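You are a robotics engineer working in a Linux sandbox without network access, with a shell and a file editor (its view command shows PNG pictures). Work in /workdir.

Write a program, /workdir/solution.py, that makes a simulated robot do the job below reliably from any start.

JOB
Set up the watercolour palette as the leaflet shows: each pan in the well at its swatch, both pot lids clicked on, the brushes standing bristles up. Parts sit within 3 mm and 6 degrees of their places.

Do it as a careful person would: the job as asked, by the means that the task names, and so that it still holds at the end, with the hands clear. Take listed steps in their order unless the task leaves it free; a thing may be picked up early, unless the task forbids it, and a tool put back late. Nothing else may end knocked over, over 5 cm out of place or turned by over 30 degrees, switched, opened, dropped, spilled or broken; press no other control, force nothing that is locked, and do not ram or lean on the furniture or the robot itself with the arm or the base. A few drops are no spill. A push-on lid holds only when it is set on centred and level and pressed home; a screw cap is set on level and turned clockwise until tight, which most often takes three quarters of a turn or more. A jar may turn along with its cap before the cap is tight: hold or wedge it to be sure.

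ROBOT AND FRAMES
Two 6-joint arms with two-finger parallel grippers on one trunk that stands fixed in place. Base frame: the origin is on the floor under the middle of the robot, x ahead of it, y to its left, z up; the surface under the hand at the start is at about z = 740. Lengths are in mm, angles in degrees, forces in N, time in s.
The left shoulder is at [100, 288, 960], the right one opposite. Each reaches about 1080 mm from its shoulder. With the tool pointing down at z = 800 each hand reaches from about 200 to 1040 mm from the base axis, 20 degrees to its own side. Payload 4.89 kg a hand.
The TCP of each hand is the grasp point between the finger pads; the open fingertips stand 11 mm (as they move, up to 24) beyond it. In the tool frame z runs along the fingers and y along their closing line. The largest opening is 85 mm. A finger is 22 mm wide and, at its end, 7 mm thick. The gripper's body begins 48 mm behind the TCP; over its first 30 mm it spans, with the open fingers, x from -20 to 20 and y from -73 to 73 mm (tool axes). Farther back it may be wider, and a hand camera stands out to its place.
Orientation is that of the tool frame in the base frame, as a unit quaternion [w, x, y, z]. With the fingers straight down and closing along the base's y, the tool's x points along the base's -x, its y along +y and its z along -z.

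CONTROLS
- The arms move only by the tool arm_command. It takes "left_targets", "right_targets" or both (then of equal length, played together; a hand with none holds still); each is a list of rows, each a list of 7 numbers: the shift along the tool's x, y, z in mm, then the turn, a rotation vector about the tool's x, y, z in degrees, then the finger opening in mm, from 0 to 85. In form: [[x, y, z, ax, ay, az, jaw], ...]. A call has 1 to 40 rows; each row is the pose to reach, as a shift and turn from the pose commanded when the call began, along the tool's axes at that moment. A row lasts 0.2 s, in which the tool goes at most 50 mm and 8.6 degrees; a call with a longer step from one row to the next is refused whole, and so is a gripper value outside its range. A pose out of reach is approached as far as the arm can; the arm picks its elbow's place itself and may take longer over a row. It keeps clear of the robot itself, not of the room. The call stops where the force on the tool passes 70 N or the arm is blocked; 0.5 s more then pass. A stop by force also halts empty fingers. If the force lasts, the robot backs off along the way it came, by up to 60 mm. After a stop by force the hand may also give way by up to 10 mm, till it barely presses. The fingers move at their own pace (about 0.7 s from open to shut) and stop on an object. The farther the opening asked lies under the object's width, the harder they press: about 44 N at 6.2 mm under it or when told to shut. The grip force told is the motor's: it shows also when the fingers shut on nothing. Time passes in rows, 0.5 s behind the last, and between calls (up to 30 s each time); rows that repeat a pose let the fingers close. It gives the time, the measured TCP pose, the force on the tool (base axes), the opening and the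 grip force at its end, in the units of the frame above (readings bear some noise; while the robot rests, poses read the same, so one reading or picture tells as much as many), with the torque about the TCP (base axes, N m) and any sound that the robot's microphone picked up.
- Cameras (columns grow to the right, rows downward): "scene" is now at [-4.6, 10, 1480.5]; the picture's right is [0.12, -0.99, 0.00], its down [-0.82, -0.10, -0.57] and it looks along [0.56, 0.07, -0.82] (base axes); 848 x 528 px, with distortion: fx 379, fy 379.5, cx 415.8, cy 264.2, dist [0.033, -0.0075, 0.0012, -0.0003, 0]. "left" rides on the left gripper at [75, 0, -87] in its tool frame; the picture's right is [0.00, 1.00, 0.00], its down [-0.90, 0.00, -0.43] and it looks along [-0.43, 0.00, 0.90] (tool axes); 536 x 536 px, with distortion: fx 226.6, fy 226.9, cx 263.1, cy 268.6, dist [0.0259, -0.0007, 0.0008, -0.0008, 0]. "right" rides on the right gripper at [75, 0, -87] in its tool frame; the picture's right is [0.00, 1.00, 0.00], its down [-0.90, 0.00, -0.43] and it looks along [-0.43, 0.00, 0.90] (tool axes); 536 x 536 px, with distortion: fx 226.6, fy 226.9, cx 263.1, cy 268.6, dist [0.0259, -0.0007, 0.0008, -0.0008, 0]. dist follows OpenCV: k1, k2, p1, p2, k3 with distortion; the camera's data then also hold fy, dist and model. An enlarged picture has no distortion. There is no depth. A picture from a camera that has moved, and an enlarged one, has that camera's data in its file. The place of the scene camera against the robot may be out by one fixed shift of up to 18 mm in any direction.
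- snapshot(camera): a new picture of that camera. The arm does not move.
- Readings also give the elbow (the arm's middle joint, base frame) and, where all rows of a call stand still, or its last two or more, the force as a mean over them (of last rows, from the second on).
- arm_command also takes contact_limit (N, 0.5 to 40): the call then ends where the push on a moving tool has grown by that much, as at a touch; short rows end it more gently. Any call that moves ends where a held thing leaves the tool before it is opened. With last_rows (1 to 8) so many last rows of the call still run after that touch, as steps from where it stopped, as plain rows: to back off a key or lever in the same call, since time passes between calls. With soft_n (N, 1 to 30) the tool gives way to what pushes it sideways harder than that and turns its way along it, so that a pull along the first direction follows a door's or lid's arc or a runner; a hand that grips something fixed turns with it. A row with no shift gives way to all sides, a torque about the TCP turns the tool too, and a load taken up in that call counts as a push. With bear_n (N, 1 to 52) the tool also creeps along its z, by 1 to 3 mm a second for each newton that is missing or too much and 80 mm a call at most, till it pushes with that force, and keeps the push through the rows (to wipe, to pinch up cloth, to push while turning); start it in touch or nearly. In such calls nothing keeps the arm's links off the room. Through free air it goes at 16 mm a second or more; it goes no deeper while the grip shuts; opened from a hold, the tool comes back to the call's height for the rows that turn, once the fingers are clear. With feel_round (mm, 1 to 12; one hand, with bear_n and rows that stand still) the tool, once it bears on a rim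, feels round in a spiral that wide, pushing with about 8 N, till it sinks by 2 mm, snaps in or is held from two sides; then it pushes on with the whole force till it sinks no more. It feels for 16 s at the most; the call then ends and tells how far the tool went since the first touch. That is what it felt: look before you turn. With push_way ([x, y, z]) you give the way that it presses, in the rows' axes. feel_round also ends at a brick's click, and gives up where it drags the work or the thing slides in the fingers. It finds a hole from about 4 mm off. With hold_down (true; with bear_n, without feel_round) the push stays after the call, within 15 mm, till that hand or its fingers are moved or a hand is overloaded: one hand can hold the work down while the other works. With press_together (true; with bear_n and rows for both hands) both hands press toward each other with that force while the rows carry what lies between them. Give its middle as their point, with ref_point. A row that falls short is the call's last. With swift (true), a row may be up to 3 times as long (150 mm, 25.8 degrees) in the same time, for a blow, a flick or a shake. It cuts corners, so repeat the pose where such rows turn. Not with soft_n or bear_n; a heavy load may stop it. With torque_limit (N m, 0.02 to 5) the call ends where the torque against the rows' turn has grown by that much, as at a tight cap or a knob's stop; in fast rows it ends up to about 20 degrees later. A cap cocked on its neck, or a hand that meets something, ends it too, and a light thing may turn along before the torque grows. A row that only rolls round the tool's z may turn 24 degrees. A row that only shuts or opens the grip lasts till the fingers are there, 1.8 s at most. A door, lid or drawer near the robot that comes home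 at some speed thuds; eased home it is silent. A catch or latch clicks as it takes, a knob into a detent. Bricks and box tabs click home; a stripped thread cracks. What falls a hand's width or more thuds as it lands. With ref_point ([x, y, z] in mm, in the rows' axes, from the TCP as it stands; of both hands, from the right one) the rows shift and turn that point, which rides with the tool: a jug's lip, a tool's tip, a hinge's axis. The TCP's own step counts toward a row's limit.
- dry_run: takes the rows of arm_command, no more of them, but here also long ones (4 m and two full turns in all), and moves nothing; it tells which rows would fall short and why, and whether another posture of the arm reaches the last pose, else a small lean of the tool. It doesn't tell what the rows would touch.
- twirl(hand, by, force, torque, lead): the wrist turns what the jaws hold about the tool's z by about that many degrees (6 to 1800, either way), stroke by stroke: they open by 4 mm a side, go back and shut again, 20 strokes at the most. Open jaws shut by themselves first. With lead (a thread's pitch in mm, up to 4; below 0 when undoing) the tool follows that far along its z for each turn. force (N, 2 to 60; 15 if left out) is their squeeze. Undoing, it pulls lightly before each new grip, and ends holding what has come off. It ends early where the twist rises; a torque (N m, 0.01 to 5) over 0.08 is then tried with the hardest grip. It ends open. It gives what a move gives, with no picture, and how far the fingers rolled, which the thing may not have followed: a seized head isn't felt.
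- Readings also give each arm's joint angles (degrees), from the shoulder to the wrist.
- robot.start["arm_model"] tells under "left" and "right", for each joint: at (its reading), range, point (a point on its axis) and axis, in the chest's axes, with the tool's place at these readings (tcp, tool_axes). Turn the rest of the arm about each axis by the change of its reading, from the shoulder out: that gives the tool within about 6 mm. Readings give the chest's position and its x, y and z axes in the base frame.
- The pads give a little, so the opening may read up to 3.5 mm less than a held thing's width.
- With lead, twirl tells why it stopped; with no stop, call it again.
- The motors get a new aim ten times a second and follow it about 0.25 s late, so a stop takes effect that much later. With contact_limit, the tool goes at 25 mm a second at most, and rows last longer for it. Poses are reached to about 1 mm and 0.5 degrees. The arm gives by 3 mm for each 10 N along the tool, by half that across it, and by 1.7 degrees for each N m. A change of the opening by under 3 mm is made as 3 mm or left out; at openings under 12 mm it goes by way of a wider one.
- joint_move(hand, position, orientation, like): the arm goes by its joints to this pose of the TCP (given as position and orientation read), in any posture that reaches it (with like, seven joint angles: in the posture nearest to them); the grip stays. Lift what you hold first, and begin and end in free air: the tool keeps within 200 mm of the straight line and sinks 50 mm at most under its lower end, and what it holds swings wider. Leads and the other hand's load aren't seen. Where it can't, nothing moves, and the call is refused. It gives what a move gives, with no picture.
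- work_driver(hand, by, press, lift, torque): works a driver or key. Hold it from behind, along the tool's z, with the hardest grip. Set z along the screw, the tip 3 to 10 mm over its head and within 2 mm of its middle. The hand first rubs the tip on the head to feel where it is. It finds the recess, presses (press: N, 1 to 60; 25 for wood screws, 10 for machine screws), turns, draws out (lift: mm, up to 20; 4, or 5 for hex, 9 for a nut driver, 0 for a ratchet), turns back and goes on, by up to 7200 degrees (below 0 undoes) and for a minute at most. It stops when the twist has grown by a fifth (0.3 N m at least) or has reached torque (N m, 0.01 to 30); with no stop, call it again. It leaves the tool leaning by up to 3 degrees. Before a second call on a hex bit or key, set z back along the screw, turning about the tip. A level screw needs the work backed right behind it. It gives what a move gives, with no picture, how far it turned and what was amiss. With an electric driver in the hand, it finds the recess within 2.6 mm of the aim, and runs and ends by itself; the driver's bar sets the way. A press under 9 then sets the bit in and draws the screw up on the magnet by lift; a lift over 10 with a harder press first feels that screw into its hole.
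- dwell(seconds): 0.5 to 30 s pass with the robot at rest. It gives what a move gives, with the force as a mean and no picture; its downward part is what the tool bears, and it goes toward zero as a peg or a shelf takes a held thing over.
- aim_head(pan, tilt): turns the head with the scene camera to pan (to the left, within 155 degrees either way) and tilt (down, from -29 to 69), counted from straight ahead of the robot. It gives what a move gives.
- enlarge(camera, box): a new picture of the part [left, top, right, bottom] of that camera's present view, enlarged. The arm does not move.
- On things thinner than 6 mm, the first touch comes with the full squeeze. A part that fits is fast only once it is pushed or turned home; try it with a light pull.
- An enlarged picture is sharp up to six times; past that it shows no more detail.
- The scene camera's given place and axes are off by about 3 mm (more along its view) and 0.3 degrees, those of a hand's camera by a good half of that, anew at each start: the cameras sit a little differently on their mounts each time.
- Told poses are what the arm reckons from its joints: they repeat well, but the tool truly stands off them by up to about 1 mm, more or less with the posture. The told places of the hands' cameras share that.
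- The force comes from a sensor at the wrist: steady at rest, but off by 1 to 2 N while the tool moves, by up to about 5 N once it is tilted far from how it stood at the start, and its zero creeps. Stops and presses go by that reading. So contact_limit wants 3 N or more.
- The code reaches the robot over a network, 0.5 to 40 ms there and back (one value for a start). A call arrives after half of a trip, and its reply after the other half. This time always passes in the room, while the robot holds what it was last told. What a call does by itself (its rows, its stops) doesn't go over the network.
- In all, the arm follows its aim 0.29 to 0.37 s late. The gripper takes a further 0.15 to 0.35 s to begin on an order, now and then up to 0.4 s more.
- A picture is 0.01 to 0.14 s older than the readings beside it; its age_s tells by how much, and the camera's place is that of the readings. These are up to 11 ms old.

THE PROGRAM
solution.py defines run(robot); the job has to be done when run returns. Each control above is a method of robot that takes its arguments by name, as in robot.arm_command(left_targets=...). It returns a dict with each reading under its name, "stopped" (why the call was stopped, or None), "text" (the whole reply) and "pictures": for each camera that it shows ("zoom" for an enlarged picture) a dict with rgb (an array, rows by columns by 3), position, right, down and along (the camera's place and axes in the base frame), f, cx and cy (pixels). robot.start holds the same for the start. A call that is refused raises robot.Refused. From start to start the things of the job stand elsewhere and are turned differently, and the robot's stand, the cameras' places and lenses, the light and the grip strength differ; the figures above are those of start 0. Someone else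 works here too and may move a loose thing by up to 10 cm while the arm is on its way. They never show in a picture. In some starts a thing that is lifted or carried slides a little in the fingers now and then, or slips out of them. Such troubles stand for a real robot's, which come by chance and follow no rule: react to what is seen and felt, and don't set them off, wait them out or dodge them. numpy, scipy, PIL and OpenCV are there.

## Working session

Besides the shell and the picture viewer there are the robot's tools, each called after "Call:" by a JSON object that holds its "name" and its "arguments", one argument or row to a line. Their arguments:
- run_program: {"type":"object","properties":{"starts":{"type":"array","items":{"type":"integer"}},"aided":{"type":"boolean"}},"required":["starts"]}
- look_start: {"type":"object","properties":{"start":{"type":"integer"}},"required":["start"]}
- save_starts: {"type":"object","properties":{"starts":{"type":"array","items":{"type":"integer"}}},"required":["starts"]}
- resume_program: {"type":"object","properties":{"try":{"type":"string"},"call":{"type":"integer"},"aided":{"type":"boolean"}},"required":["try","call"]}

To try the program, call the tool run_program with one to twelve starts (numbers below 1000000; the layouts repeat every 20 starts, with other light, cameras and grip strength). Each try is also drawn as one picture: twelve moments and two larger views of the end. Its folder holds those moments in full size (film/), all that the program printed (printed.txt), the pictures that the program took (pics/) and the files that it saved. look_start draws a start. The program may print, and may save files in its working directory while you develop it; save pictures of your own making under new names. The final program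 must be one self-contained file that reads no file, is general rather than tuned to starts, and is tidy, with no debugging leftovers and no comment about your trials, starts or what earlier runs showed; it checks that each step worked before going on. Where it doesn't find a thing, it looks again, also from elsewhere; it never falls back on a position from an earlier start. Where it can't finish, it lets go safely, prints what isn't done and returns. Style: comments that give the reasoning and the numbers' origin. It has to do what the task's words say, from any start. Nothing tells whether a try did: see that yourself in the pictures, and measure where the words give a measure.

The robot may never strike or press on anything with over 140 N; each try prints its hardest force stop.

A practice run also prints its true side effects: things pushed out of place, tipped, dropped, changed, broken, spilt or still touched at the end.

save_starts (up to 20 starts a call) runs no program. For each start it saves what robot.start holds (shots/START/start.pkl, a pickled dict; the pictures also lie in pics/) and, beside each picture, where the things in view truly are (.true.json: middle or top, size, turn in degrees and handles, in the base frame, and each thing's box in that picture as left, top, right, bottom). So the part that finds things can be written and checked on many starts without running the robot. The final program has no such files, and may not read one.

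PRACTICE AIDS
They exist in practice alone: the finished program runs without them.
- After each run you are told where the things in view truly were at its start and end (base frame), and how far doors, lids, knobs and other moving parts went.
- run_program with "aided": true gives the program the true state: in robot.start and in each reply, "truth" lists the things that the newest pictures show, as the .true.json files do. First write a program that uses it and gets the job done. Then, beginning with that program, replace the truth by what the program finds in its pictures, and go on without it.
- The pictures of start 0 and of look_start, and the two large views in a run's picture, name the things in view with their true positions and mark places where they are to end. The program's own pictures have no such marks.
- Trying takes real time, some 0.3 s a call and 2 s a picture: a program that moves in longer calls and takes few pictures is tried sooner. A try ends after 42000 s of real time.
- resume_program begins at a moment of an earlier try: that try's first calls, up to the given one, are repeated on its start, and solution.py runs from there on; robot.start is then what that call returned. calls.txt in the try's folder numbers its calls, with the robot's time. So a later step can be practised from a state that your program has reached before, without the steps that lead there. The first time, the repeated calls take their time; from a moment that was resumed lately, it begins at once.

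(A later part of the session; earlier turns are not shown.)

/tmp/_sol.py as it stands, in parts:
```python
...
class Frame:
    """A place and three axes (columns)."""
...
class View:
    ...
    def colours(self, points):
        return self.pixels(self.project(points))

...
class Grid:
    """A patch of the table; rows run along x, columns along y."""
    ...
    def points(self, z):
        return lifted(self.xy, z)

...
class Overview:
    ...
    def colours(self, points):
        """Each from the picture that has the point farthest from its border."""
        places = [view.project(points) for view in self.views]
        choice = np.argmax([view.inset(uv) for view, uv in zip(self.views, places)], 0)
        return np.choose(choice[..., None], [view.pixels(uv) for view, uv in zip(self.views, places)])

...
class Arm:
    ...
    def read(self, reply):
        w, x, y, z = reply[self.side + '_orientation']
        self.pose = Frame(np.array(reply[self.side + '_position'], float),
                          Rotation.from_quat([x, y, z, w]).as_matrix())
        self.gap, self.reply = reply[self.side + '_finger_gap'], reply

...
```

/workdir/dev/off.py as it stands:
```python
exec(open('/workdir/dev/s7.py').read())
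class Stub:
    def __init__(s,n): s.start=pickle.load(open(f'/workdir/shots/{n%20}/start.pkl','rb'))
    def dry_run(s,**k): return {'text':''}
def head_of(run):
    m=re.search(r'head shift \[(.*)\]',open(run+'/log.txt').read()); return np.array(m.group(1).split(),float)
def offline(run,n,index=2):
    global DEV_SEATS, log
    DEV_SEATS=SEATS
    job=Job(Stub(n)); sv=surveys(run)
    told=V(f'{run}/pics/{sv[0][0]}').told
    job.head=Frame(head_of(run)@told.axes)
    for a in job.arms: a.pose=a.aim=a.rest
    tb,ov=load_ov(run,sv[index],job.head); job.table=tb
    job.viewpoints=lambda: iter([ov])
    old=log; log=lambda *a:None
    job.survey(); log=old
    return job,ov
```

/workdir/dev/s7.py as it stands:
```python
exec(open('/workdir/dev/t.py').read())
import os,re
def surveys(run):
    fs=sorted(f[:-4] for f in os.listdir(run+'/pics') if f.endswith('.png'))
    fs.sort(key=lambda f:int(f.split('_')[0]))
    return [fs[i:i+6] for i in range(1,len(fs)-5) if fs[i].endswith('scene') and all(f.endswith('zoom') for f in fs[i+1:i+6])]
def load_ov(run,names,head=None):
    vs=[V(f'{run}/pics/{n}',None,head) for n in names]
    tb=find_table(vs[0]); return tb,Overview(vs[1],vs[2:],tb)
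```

View /workdir/runs/029_start2/film.png

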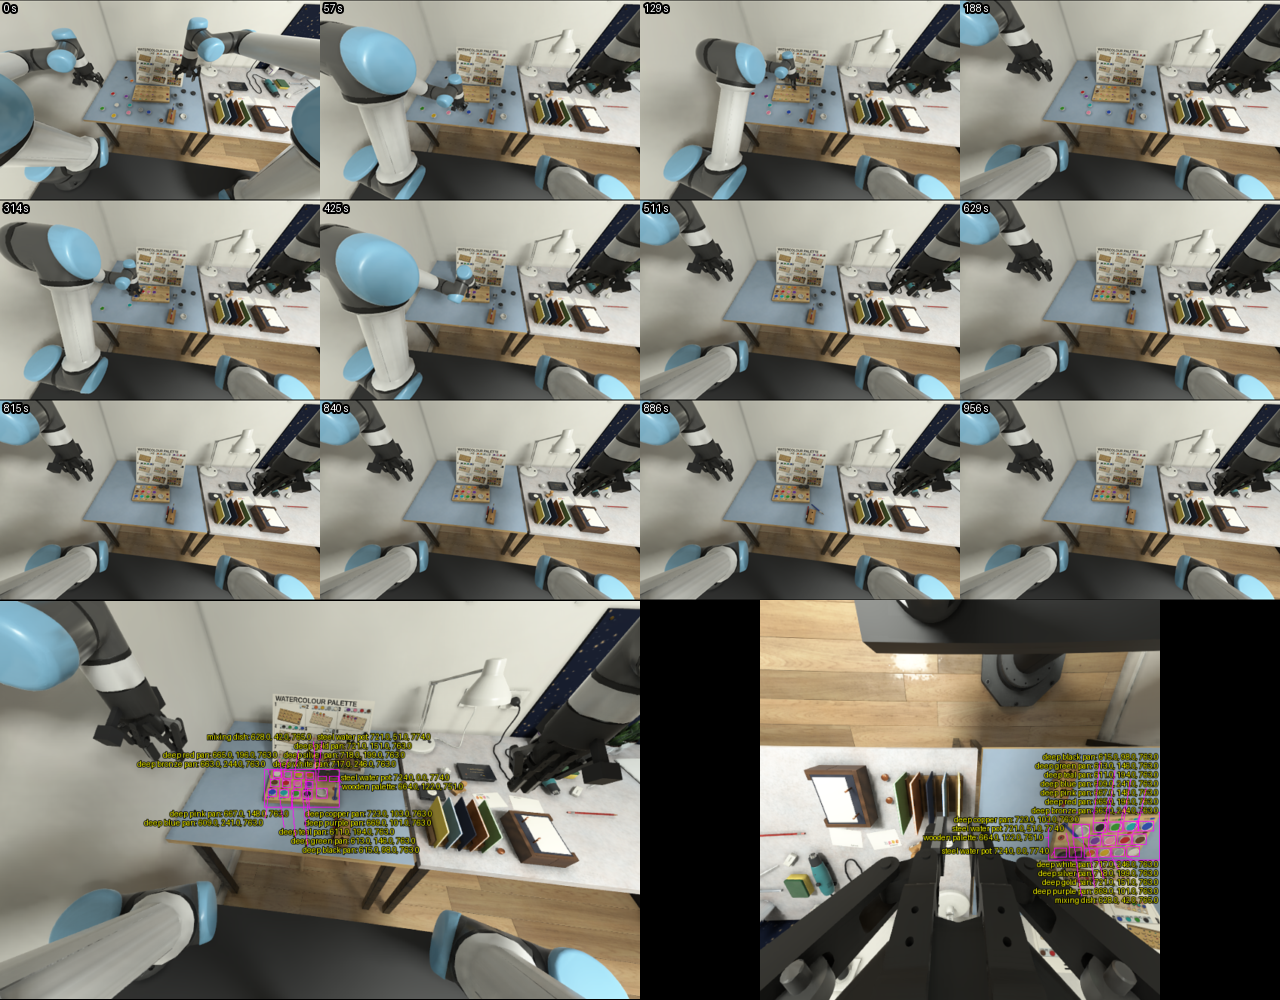

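```bash
cd /workdir && cat > dev/o11.py <<'EOF'
exec(open('/workdir/dev/off.py').read())
import sys
# top view of chosen surveys: run idx x0 y0 x1 y1 ...
def topview(run,idx,lo,hi,k=2):
    sv=surveys(run); told=V(f'{run}/pics/{sv[0][0]}').told; head=Frame(head_of(run)@told.axes)
    tb,ov=load_ov(run,sv[idx],head)
    return ov.colours(Grid(lo,hi,1/k).points(746)).astype(np.uint8)[::-1,::-1]
if __name__=='__main__':
    run='/workdir/runs/029_start2'; n=len(surveys(run)); print(n)
    Image.fromarray(np.hstack([topview(run,i,(380,-150),(780,120)) for i in (-3,-1)])).save('/workdir/v/a.png')
EOF
python dev/o11.py; for s in 5 7 16; do echo "#### $s"; awk '/^==/{if(blk ~ /DROPPED/) show=3; if(show>0 && blk !~ /DROPPED/ && (blk ~ /TROUBLE/ || gsub(/down/,"down",blk)>1)) print blk; blk=$0; next} /^survey|^cost|^brush cost|route|  palette/{next} {blk=blk"\n"$0} END{print blk}' runs/029_start$s/log.txt | grep -v 'no free way\|^== dish 567\|from .296.2' | cut -c1-200; done > /tmp/blocks.txt; wc /tmp/blocks.txt; sed -n 1,150p /tmp/blocks.txt
```

```text
35
  304  3303 17996 /tmp/blocks.txt
#### 5
== copper pan 157.2 150
plan left lean 0 yaw [12. 72.] cost 1.1 from [689.41 148.18 762.  ] 0 0 to [722.83 153.74 757.5 ]
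  rim -0.06
  located [692.35 153.84 774.  ] off [ 2.94  5.67 12.  ] [179.89   1.   101.  ]
plan left lean 140 yaw [17.  0.] cost 1.18 from [692.35 153.84 774.  ] 180 173 to [502.  418.  756.5]
  rim -0.0
  located [692.18 153.54 774.06] off [-0.17 -0.3   0.06] [179.93   0.97  95.  ]
  down [0.05 0.27 0.23] None
  gripped 32.9 36.6 [2.3, 0.4, -1.3]
  DRY right [([475.0, 418.0, 767.0], 180, 50), ([458.0, 382.0, 767.0], 36, 40)] 11 right hand would fall short: row 3, 4, 5, 6, 7, 8, 9 (row 3: the arm would meet the other arm; short by 134.0 mm and 
  DRY right [([477.0, 418.0, 770.0], 0, 40), ([460.0, 213.0, 765.0], -48, 50)] 9 right hand would fall short: row 3, 4, 5, 6 (row 3: the arm would meet the other arm; short by 169.0 mm and 8.0 degrees
plan left lean 90 yaw [-0. -0.] cost 1.84 from [502.14 418.29 756.39] 90 180 to [472.  388.  756.5]
  rim 0.68
  located [502.07 420.28 756.63] off [-0.07  1.99  0.24] [ 89.99   0.96 167.  ]
  down [0.67 0.08 0.1 ] None
  gripped 32.9 36.6 [0.4, 0.8, 0.7]
plan left lean 90 yaw [0. 0.] cost 2.87 from [471.97 388.42 756.63] 90 -180 to [517.  343.  756.5]
  rim 0.66
  located [472.31 387.78 757.02] off [ 0.33 -0.65  0.39] [ 90.     0.95 167.  ]
  down [0.19 0.14 0.08] None
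  gripped 32.4 36.6 [0.7, 0.8, 0.6]
plan left lean 50 yaw [0. 0.] cost 4.48 from [517.41 342.85 757.02] 90 -180 to [496. 418. 740.]
  rim 0.72
  located [516.3  344.67 756.73] off [-1.11  1.81 -0.29] [ 90.04   0.94 165.  ]
  down [0.21 0.1  0.21] None
  gripped 32.9 36.8 [1.9, 1.3, -1.7]
plan left lean 0 yaw [-36. -72.] cost 0.92 from [496.16 417.54 740.79] 0 152 to [722.83 153.74 757.5 ]
  rim 0.85
  located [496.25 417.31 739.96] off [ 0.09 -0.23 -0.83] [  0.06   0.99 164.  ]
  down [ 0.06 -0.51 -0.18] None
  gripped 32.9 37.1 [0.9, 1.5, 0.8]
  held [ 0.76  0.4  28.21] moved [0.28 0.44 0.13] [  0.35   0.91 147.  ]
  lowered [-0.49  0.42  0.18] [-0.59  0.32  0.18] [1.0, 0.9, 0.1]
  check [-0.56  0.3   0.11] [  0.11 112.71   0.97 128.  ]
== purple pan 414.0 360
plan left lean 0 yaw [-24. -48.] cost 1.25 from [619.03 299.91 757.5 ] 0 0 to [668.72 154.64 757.5 ]
  rim -0.26
  located [615.68 300.14 767.94] off [-3.35  0.24 10.44] [164.18   0.62  93.  ]
plan left lean -130 yaw [-0. 30.] cost 1.89 from [615.68 300.14 767.94] 164 -35 to [490.8 295.  756.5]
  rim -0.11
  located [617.65 300.32 769.24] off [1.97 0.18 1.31] [172.5   1.   64. ]
plan left lean 140 yaw [-19.   0.] cost 0.98 from [617.65 300.32 769.24] 173 -67 to [502.  418.  756.5]
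  rim -0.31
  located [617.17 299.76 769.38] off [-0.47 -0.56  0.14] [179.91   0.76  95.  ]
plan left lean 180 yaw [-29.] cost 2.85 from [617.17 299.76 769.38] 180 -137 to None
  rim -0.02
  located [617.33 299.81 769.6 ] off [0.15 0.05 0.21] [179.79   0.83 100.  ]
TROUBLE no hand has room for it
strays [([634.0, 307.0], 0.74)]
== purple pan 466.3 422
plan left lean 0 yaw [-24. -48.] cost 1.25 from [619.03 299.91 757.5 ] 0 0 to [668.64 154.74 757.5 ]
  rim -0.02
  located [617.75 299.58 769.45] off [-1.28 -0.33 11.95] [179.91   0.84 100.  ]
plan left lean 180 yaw [-22.] cost 2.83 from [617.75 299.58 769.45] 180 -154 to None
  rim -0.02
  located [617.42 299.48 769.6 ] off [-0.33 -0.1   0.15] [179.78   0.82 100.  ]
plan left lean 180 yaw [-29.] cost 2.85 from [617.42 299.48 769.6 ] 180 -173 to None
  rim -0.02
  located [617.45 299.69 769.83] off [0.04 0.21 0.23] [179.69   0.82 100.  ]
plan left lean 180 yaw [-19.] cost 2.82 from [617.45 299.69 769.83] 180 173 to None
  rim -0.02
  located [617.47 299.64 769.44] off [ 0.01 -0.05 -0.4 ] [179.74   0.78 100.  ]
TROUBLE no hand has room for it
strays [([634.0, 307.0], 0.74)]
== purple pan 514.1 479
plan left lean 0 yaw [-24. -48.] cost 1.25 from [619.03 299.91 757.5 ] 0 0 to [668.69 154.63 757.5 ]
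  rim -0.3
  located [616.23 299.94 767.98] off [-2.8   0.03 10.48] [163.58   0.64  92.  ]
plan left lean -130 yaw [-2. 30.] cost 1.89 from [616.23 299.94 767.98] 164 -13 to [490.8 295.  756.5]
  rim -0.09
  located [617.96 299.84 769.5 ] off [ 1.72 -0.1   1.52] [178.11   1.    64.  ]
plan left lean 140 yaw [-18.   0.] cost 0.96 from [617.96 299.84 769.5 ] 178 -138 to [502.  418.  756.5]
  rim -0.31
  located [617.02 299.77 769.56] off [-0.94 -0.07  0.06] [179.87   0.75  95.  ]
  down [0.56 0.24 2.06] stopped in row 9 (left hand): the force on the tool changed by as much as was asked; the commanded pose now lies on the row's line, as far along as the tool got
  gripped 32.4 36.7 [2.2, 0.9, 1.1]
  DRY right [([475.0, 418.0, 767.0], 180, 50), ([458.0, 382.0, 767.0], 36, 40)] 12 right hand would fall short: row 3, 4, 5, 6, 7, 8, 9, 10 (row 3: the arm would meet the other arm; short by 140.0 mm 
  DRY right [([477.0, 418.0, 770.0], 0, 40), ([489.0, 205.0, 765.0], 120, 50)] 10 right hand would fall short: row 3, 4, 5, 6 (row 3: the arm would meet the other arm; short by 173.0 mm and 9.0 degree
plan left lean 90 yaw [ 0. -0.] cost 2.84 from [502.18 418.14 756.44] 90 -180 to [472.  388.  756.5]
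  rim 0.71
  located [500.97 413.38 756.75] off [-1.21 -4.76  0.31] [ 90.     0.94 167.  ]
  down [-0.3   0.01 -0.28] None
  gripped 32.9 37.0 [0.6, 1.1, 0.5]
plan left lean 90 yaw [-0. -0.] cost 3.72 from [471.67 387.89 756.55] 90 180 to [487.  253.  756.5]
  rim 0.7
  located [471.7  387.78 756.67] off [ 0.03 -0.11  0.12] [ 89.99   0.93 167.  ]
  down [ 0.   -0.04  0.02] None
  gripped 32.9 36.7 [0.9, 0.9, 0.0]
plan left lean 50 yaw [-0. 12.] cost 4.9 from [487.33 252.79 756.89] 90 180 to [466. 373. 740.]
  rim 0.72
  located [486.86 252.8  756.71] off [-0.47  0.01 -0.19] [ 90.03   0.96 165.  ]
  down [ 0.27 -0.06  0.07] None
  gripped 32.4 36.6 [1.7, 0.3, -1.7]
plan left lean 0 yaw [48. 48.] cost 1.07 from [466.22 373.11 740.4 ] 0 57 to [668.69 154.63 757.5 ]
  rim 0.81
  located [465.71 372.85 740.17] off [-0.52 -0.26 -0.23] [  0.06   1.   164.  ]
  down [ 0.21 -0.26 -0.13] None
  gripped 32.4 36.7 [0.7, 1.0, 0.3]
  held [-0.42 -0.35 28.41] moved [ 0.45 -0.01  0.02] [  0.07   0.93 138.  ]
  lowered [ 0.53 -0.02  0.92] [ 0.36 -0.08  0.22] [0.5, 0.2, -0.1]
  check [ 0.43  0.11 -0.11] [  0.14 -37.57   0.95 128.  ]
== blue pan 701.5 634
plan left lean 0 yaw [12. 12.] cost 0.64 from [545. 254. 740.] 0 0 to [617.8  299.89 757.5 ]
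  located [540.26 246.58 772.98] off [-4.74 -7.42 32.98] [68.22  0.3  56.  ]
TROUBLE it is not where it was seen
== red brush 1157.9 1128
plan right lean -90 yaw [18. 30.] cost 0.74 from [ 659.51 -188.14  745.  ] 90 18 to [ 604.71 -109.5   745.  ]
  located [ 658.13 -189.54  743.81] off [-1.38 -1.39 -1.19] [ 88.86   0.75 124.  ]
  down [-0.06 -0.36 -0.23] None
  gripped 10.0 23.9 [0.3, 0.2, 0.7]
plan right lean -52 yaw [ 30. -36.] cost 2.32 from [ 604.41 -109.63  745.21] 90 30 to [653.76  44.83 744.  ]
  located [ 603.96 -108.91  743.8 ] off [-0.45  0.72 -1.4 ] [ 89.     0.75 124.  ]
  down [-0.2  -0.02 -0.31] None
  gripped 10.0 21.0 [0.1, 0.4, 2.1]
  held [49.58  0.21 67.8 ] moved [ 0.12  0.16 -0.66] [ 0.24  0.62 72.  ]
  lowered [-0.    0.33  1.15] [-0.34  0.42 -0.56] [1.3, 0.6, 0.7]
  check [-0.06  0.09 -0.  ] [  0.25 142.72   0.96  81.  ]
== blue brush 1276.6 1256
plan right lean -45 yaw [138.  24.] cost 1.11 from [542.31  41.96 745.  ] 90 138 to [601.62  45.8  744.  ]
  located [540.73  43.78 745.99] off [-1.58  1.82  0.99] [ 84.81   0.83 124.  ]
plan right lean -90 yaw [138.  30.] cost 1.1 from [540.73  43.78 745.99] 85 138 to [529.71 -94.5  745.  ]
  located [540.56  42.92 743.8 ] off [-0.18 -0.87 -2.19] [ 88.96   0.69 124.  ]
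  down [ 0.08 -0.11 -0.  ] None
  gripped 10.0 24.9 [0.3, -0.1, 0.7]
plan right lean -52 yaw [30. 24.] cost 3.51 from [529.41 -94.2  745.05] 90 30 to [601.62  45.8  744.  ]
  located [529.9  -94.66 743.81] off [ 0.49 -0.46 -1.25] [ 89.01   0.82 124.  ]
  down [-0.41 -0.21  0.09] None
  gripped 9.6 18.9 [-0.1, 0.0, 1.8]
  held [48.69  0.13 67.79] moved [-0.05  0.11 -0.28] [ 0.1   0.66 71.  ]
  lowered [ 0.23 -0.14 -1.13] [ 0.63 -0.13 -0.53] [1.2, 0.3, -0.2]
  check [ 0.02  0.06 -0.  ] [  0.73 -52.77   0.82  81.  ]
== blue brush 1405.2 1404
plan left lean -25 yaw [-24.] cost 0.67 from [602.25  45.87 744.  ] 0 0 to None
  check [ 0.23 -0.11 -0.  ] [  0.25 -82.98   0.97  81.  ]
#### 7
== red pan 236.6 215
plan left lean 9 yaw [72. 60.] cost 2.29 from [604.  362.5 740. ] 0 0 to [634.92 257.93 757.5 ]
  located [596.43 351.63 756.94] off [ -7.57 -10.87  16.94] [90.06  0.97 97.  ]
plan left lean -90 yaw [89.  0.] cost 3.24 from [596.43 351.63 756.94] 90 89 to [460.  388.  756.5]
  rim -0.01
  located [596.41 351.25 757.06] off [-0.02 -0.38  0.12] [90.08  0.92 97.  ]
  down [ 0.48 -0.06  0.66] None
  gripped 32.7 17.8 [0.9, 0.1, -0.3]
plan left lean -40 yaw [-0. 24.] cost 1.62 from [460.65 388.42 757.15] 90 0 to [541. 478. 740.]
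  located [461.51 384.83 755.78] off [ 0.85 -3.59 -1.37] [ 89.93   0.8  167.  ]
  down [0.3  0.24 0.13] None
  gripped 32.4 18.0 [1.0, 1.6, -2.9]
plan left lean -9 yaw [ 48. -36.] cost 1.58 from [541.04 477.92 740.75] 0 -6 to [634.92 257.93 757.5 ]
  rim 1.11
```

View /workdir/v/a.png

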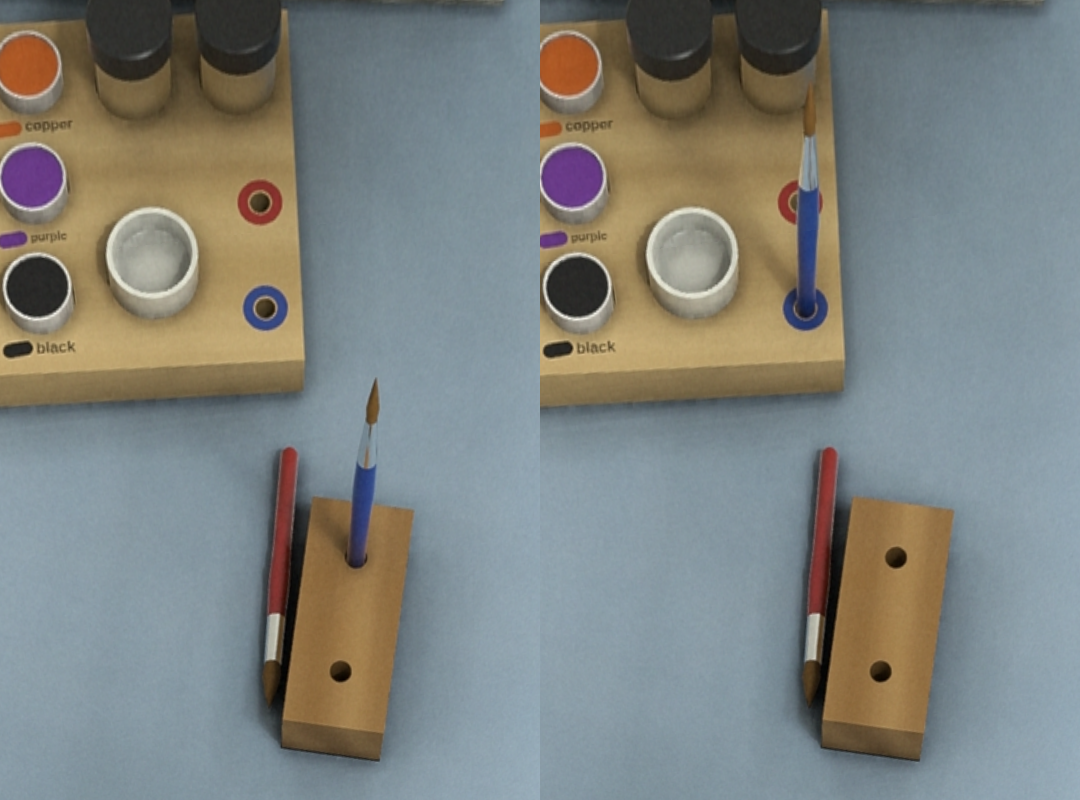

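```bash
cd /workdir && sed -n 150,310p /tmp/blocks.txt | grep -v '  rim\|  held\|lowered' | cut -c1-170; awk '/^== blue pan 701/{p=1} /^== teal/{p=0} p' runs/029_start5/log.txt | grep -v '^brush cost\|^survey\|  palette\|route' | cut -c1-200; grep -B8 '^== blue pan 701' runs/029_start5/log.txt | cut -c1-200; grep DROPPED runs/029_start5/log.txt
```

```text
  located [541.09 477.79 740.29] off [ 0.05 -0.13 -0.46] [  0.06   0.99 165.  ]
  down [-0.34  0.3   0.5 ] None
  gripped 32.7 17.5 [0.8, -0.3, 0.7]
  check [-0.11  0.42  0.09] [  0.15  89.31   0.97 128.  ]
== black pan 571.2 498
plan left lean -33 yaw [  0. -48.] cost 3.2 from [611.13 291.57 762.  ] 0 0 to [586.3  158.93 757.5 ]
  located [618.1  288.63 776.81] off [ 6.97 -2.94 14.81] [ 88.61   0.61 165.  ]
plan left lean 70 yaw [-10.  -0.] cost 4.96 from [618.1  288.63 776.81] 89 170 to [622.  418.  756.5]
  located [616.99 286.58 772.35] off [-1.11 -2.05 -4.46] [ 65.03   0.73 165.  ]
plan left lean 50 yaw [-24. -24.] cost 3.33 from [616.99 286.58 772.35] 65 156 to [616. 478. 740.]
  located [615.04 284.28 772.39] off [-1.95 -2.3   0.05] [ 63.45   0.75 165.  ]
plan left lean 50 yaw [-41. -36.] cost 2.41 from [615.04 284.28 772.39] 63 139 to [616. 478. 740.]
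  located [612.86 282.05 772.68] off [-2.19 -2.22  0.29] [ 66.28   0.71 165.  ]
TROUBLE no hand has room for it
== outer pot 785.7 724
plan left lean 0 yaw [-60. -60.] cost 1.07 from [615.88  69.82 762.  ] 0 0 to [696.26  63.08 757.5 ]
  located [622.36  75.8  780.03] off [ 6.48  5.98 18.03] [ 90.06   0.93 119.  ]
plan left lean 50 yaw [62. 48.] cost 1.49 from [622.36  75.8  780.03] 90 -118 to [ 616. -107.  740.]
  uneven 0.128
  located [621.73  76.   780.32] off [-0.63  0.2   0.3 ] [ 89.93   0.89 187.  ]
  down [ 0.56 -0.1  -0.35] None
  gripped 36.0 19.4 [3.0, -1.4, 0.8]
plan left lean 0 yaw [-36. -60.] cost 0.94 from [ 616.89 -106.92  740.31] 0 171 to [696.26  63.08 757.5 ]
  uneven 0.175
  located [ 616.65 -108.88  739.73] off [-0.24 -1.96 -0.58] [  0.08   0.94 186.  ]
  down [0.37 0.21 0.13] None
  gripped 35.7 18.3 [0.3, 0.0, -0.4]
  check [ 0.2  -0.45 -0.21] [  0.36 152.29   1.   128.  ]
== outer lid 897.8 881
plan right lean 0 yaw [24. 48.] cost 1.92 from [738.9  -44.07 740.  ] 0 0 to [695.84  62.98 782.5 ]
  uneven 0.177
  located [739.4  -42.76 750.67] off [ 0.49  1.31 10.67] [179.92   0.92 161.  ]
plan right lean 140 yaw [129. 120.] cost 3.14 from [739.4  -42.76 750.67] 180 141 to [478.23 137.81 760.5 ]
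  uneven 0.254
  located [738.45 -42.8  751.09] off [-0.94 -0.04  0.42] [179.84   0.9  163.  ]
  down [0.31 0.29 0.47] None
  gripped 40.8 19.0 [0.8, -0.7, 1.3]
plan right lean 50 yaw [120. 120.] cost 2.65 from [478.36 137.59 761.35] 90 -60 to [481.  88. 740.]
  uneven 0.035
  located [475.45 137.01 760.42] off [-2.91 -0.57 -0.93] [90.07  0.95 99.  ]
  down [ 0.12  0.05 -0.45] None
  gripped 40.5 18.5 [0.6, -1.3, 1.5]
plan right lean 0 yaw [36. 48.] cost 1.82 from [481.15  88.2  739.63] 0 21 to [695.84  62.98 782.5 ]
  uneven 0.033
  located [481.72  88.82 739.45] off [ 0.57  0.62 -0.18] [ 0.05  0.9  97.  ]
  down [ 0.38 -0.11 -0.13] None
  gripped 40.8 18.4 [-0.5, 0.7, 0.4]
  slid? 0.8 [ 0.33 -0.14 24.32] 0.2 0.78
  check [0.15 0.22 1.65] [ 0.51 94.68  0.87 97.  ]
   touch [0.28 0.36 0.86] [-0.5, 0.2, 0.6] 
  REPLY 1036.5 snap None [695.   63.1 818.4] 0.0
   15 [-0.07  0.5  -0.84] [-0.3, -0.2, 13.5] snap
  check [-0.15  0.3   0.42] [ 0.51 81.71  0.87 97.  ]
  SHORT [ 0.1 -1.4 -1.5] [0.0, 1.6, -0.6]
== red brush 897.8 1011
plan right lean -52 yaw [63. 24.] cost 1.03 from [481.96 -72.84 745.  ] 90 63 to [634.59  51.48 744.  ]
  located [519.1    3.45 745.74] off [37.14 76.28  0.74] [ 73.6    0.85 124.  ]
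plan right lean 110 yaw [53. 60.] cost 3.08 from [519.1    3.45 745.74] 74 -127 to [513.5  159.29 745.  ]
  located [519.19   3.62 745.69] off [ 0.09  0.18 -0.06] [73.67  0.89 95.  ]
  down [-0.13  0.34  0.56] None
  gripped 9.3 18.4 [0.2, 2.4, 0.2]
plan right lean -52 yaw [-120.   24.] cost 1.79 from [513.5  159.5  745.74] 90 -120 to [634.59  51.48 744.  ]
  located [514.94 159.23 743.81] off [ 1.44 -0.27 -1.93] [ 89.    0.8 124. ]
  down [-0.03 -0.33 -0.12] None
  gripped 9.6 19.5 [-1.2, -2.0, 0.3]
  check [-0.29 -0.1   0.  ] [  0.22 -17.32   0.83  81.  ]
== blue brush 1177.7 1120
plan right lean -45 yaw [171.  24.] cost 1.24 from [553.11  15.09 745.  ] 90 171 to [582.55  48.57 744.  ]
  located [548.72  16.   745.9 ] off [-4.39  0.9   0.9 ] [ 85.17   0.86 124.  ]
  down [-0.4   0.59  1.02] None
  gripped 0.0 21.3 [-1.1, -0.1, 2.1]
TROUBLE the fingers did not close on it
== red brush 1216.1 1203
plan left lean -25 yaw [-24.] cost 0.69 from [634.22  51.46 744.  ] 0 0 to None
  check [ 0.    0.06 -0.  ] [  0.29 -94.44   0.89  81.  ]
#### 16
== teal pan 378.0 351
plan left lean 0 yaw [-36. -60.] cost 1.08 from [418.5 229.5 740. ] 0 0 to [493.73 200.05 757.5 ]
  located [418.96 229.51 752.  ] off [ 0.46  0.01 12.  ] [179.92   0.96 100.  ]
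plan left lean 140 yaw [40. 90.] cost 1.04 from [418.96 229.51 752.  ] 180 -116 to [381.  177.  756.5]
  located [418.27 229.88 752.41] off [-0.69  0.36  0.41] [179.94   0.95  95.  ]
  down [0.17 0.21 0.49] None
  gripped 32.9 28.8 [-0.9, 1.2, 1.8]
plan left lean -40 yaw [-90. -84.] cost 0.81 from [381.22 176.61 756.6 ] 90 -90 to [381. 186. 740.]
  located [381.31 175.15 756.29] off [ 0.09 -1.47 -0.31] [ 90.02   0.74 167.  ]
  down [-0.12  0.14  0.32] None
  gripped 32.9 29.1 [-0.2, -0.1, -1.3]
plan left lean 0 yaw [-36. -60.] cost 1.0 from [380.89 185.65 741.29] 0 99 to [493.73 200.05 757.5 ]
  located [381.5  185.2  740.44] off [ 0.61 -0.45 -0.85] [  0.13   0.99 164.  ]
  down [0.37 0.16 0.24] None
  gripped 32.9 29.8 [-0.1, 0.3, 0.7]
  slid? 0.79 [ 0.25  0.29 29.33] 0.5 0.8
  check [ 0.41 -0.42  0.17] [  0.37  22.25   0.9  128.  ]
calibrated right [ 0.55 -1.63 -1.11  0.02 -0.01 -0.02 -0.44  0.77  0.15] 0.84
== outer pot 567.6 614
plan right lean 0 yaw [24. 60.] cost 0.86 from [594.  -91.5 740. ] 0 0 to [577.93  -7.04 757.5 ]
  located [ 584.66 -109.28  758.32] off [ -9.34 -17.78  18.32] [89.16  0.92 88.  ]
plan right lean -90 yaw [84. 30.] cost 0.94 from [ 584.66 -109.28  758.32] 89 84 to [ 486.28 -197.5   758.  ]
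  uneven 0.26
  located [588.04 -73.82 758.08] off [ 3.38 35.45 -0.24] [ 89.97   0.87 189.  ]
plan right lean -90 yaw [-96. -30.] cost 1.04 from [588.04 -73.82 758.08] 90 -96 to [ 501.28 -135.5   758.  ]
  uneven 0.041
  located [588.35 -74.11 757.98] off [ 0.31 -0.29 -0.1 ] [ 89.93   0.89 119.  ]
  down [ 0.07 -0.21  0.28] None
  gripped 35.5 29.1 [-0.3, 0.3, 0.3]
plan right lean -40 yaw [-30. -48.] cost 1.08 from [ 501.57 -135.33  761.26] 90 -30 to [471. -84. 740.]
  located [ 500.63 -138.37  758.19] off [-0.93 -3.04 -3.07] [90.41  0.88 88.  ]
  down [ 0.12 -0.02 -0.02] None
  gripped 35.3 29.2 [-0.6, -0.6, 1.3]
plan right lean 0 yaw [96. 84.] cost 0.88 from [470.9  -84.71 740.53] 0 159 to [577.93  -7.04 757.5 ]
  uneven 0.197
  located [471.48 -85.69 739.74] off [ 0.58 -0.97 -0.8 ] [  0.11   0.98 186.  ]
  down [ 0.43  0.3  -0.27] None
  gripped 36.0 28.8 [0.0, 0.5, 0.1]
  check [-0.06  0.41 -0.29] [  0.04  46.57   1.   128.  ]
  SHORT [-0.9  1.3  1.5] [-0.5, 0.6, -0.4]
== blue brush 1022.5 998
plan right lean -45 yaw [168.  24.] cost 1.34 from [535.19 -96.18 745.  ] 90 168 to [463.41  -4.02 744.  ]
  located [446.33 -75.83 763.02] off [-88.85  20.35  18.02] [ 96.68   0.81 124.  ]
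plan right lean -90 yaw [-13.  -0.] cost 1.1 from [446.33 -75.83 763.02] 97 -13 to [ 466. -114.  745.]
  located [446.18 -75.91 762.59] off [-0.15 -0.09 -0.43] [ 96.7    0.77 124.  ]
  down [0.65 0.28 0.04] None
  gripped 4.1 0.0 [-0.7, 1.1, 0.0]
TROUBLE the fingers did not close on it
== blue brush 1068.7 1050
plan right lean -45 yaw [168.  24.] cost 1.34 from [538.19 -97.68 745.  ] 90 168 to [463.44  -4.05 744.  ]
  located [449.51 -77.46 769.6 ] off [-88.67  20.22  24.6 ] [104.09   0.8  124.  ]
plan right lean 90 yaw [167. 150.] cost 1.48 from [449.51 -77.46 769.6 ] 104 -13 to [474.71 -81.5  745.  ]
  located [452.1  -78.91 769.21] off [ 2.59 -1.45 -0.39] [103.68   0.5  124.  ]
  down [0.56 0.4  0.57] None
  gripped 0.0 19.9 [-1.0, -0.3, 2.7]
TROUBLE the fingers did not close on it
== red brush 1115.8 1150
plan left lean -25 yaw [-36.] cost 0.64 from [515.05  -9.03 744.  ] 0 0 to None
  check [-0.11  0.07 -0.  ] [   0.32 -133.56    0.61   81.  ]
== blue pan 701.5 634
plan left lean 0 yaw [12. 12.] cost 0.64 from [545. 254. 740.] 0 0 to [617.8  299.89 757.5 ]
  located [540.26 246.58 772.98] off [-4.74 -7.42 32.98] [68.22  0.3  56.  ]
TROUBLE it is not where it was seen
cost [0.13 0.15 0.15 0.14 0.13 0.14 0.22 0.12 0.14]
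== blue pan 719.0 657
plan left lean 0 yaw [12. 12.] cost 0.63 from [538. 187. 740.] 0 0 to [617.68 299.76 757.5 ]
  rim 0.97
  located [537.2  186.88 740.18] off [-0.8  -0.12  0.18] [  0.     0.99 165.  ]
  down [0.1  0.82 0.02] None
  gripped 32.9 36.5 [-0.3, 0.7, 0.6]
  held [ 0.26 -0.35 28.49] moved [ 0.02 -0.36  0.03] [  0.12   0.91 143.  ]
  lowered [ 0.16  0.37 -0.1 ] [ 0.17  0.11 -0.1 ] [0.9, 0.6, 0.4]
  check [-0.11  0.36 -0.02] [  0.12  18.28   0.93 128.  ]
cost [0.18 0.15 0.14 0.13 0.14 0.22 0.14 0.14]
brush cost red brush [475.18 -40.91 747.  ] 0.6
brush cost red brush [423.57 -19.17 747.  ] 0.12167075700463276
brush cost red brush [654.77  45.11 744.  ] 0.6
brush cost red brush [602.79  46.14 744.  ] 0.3848726244045526
brush cost blue brush [475.18 -40.91 747.  ] 0.07499769797605553
brush cost blue brush [423.57 -19.17 747.  ] 0.5912215037616769
brush cost blue brush [654.77  45.11 744.  ] 0.6
brush cost blue brush [602.79  46.14 744.  ] 0.6
== blue pan 701.5 634
DROPPED white pan [627.75 379.23 797.37] [-201.77  -41.23   35.37] 40
DROPPED copper pan [720.   180.67 806.94] [-4.86 54.66 44.94] 30
DROPPED purple pan [643.94 249.03 801.19] [-71.84 -22.57  39.19] -30
DROPPED blue pan [553.08 253.81 787.97] [ -74.77 -113.83   25.97] 30
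DROPPED dish [605.38 -17.64 799.59] [195.19 -55.28  37.59] 30
DROPPED inner pot [722.    52.13 806.41] [123.52  59.34  44.41] 30
DROPPED inner lid [652.16  -8.39 793.8 ] [185.32  -9.04  31.8 ] -30
DROPPED red brush [552.88  17.03 783.73] [ 161.83 -108.89   21.73] 48
DROPPED blue brush [510.49 -16.28 793.49] [ 196.04 -150.32   31.49] -30
```

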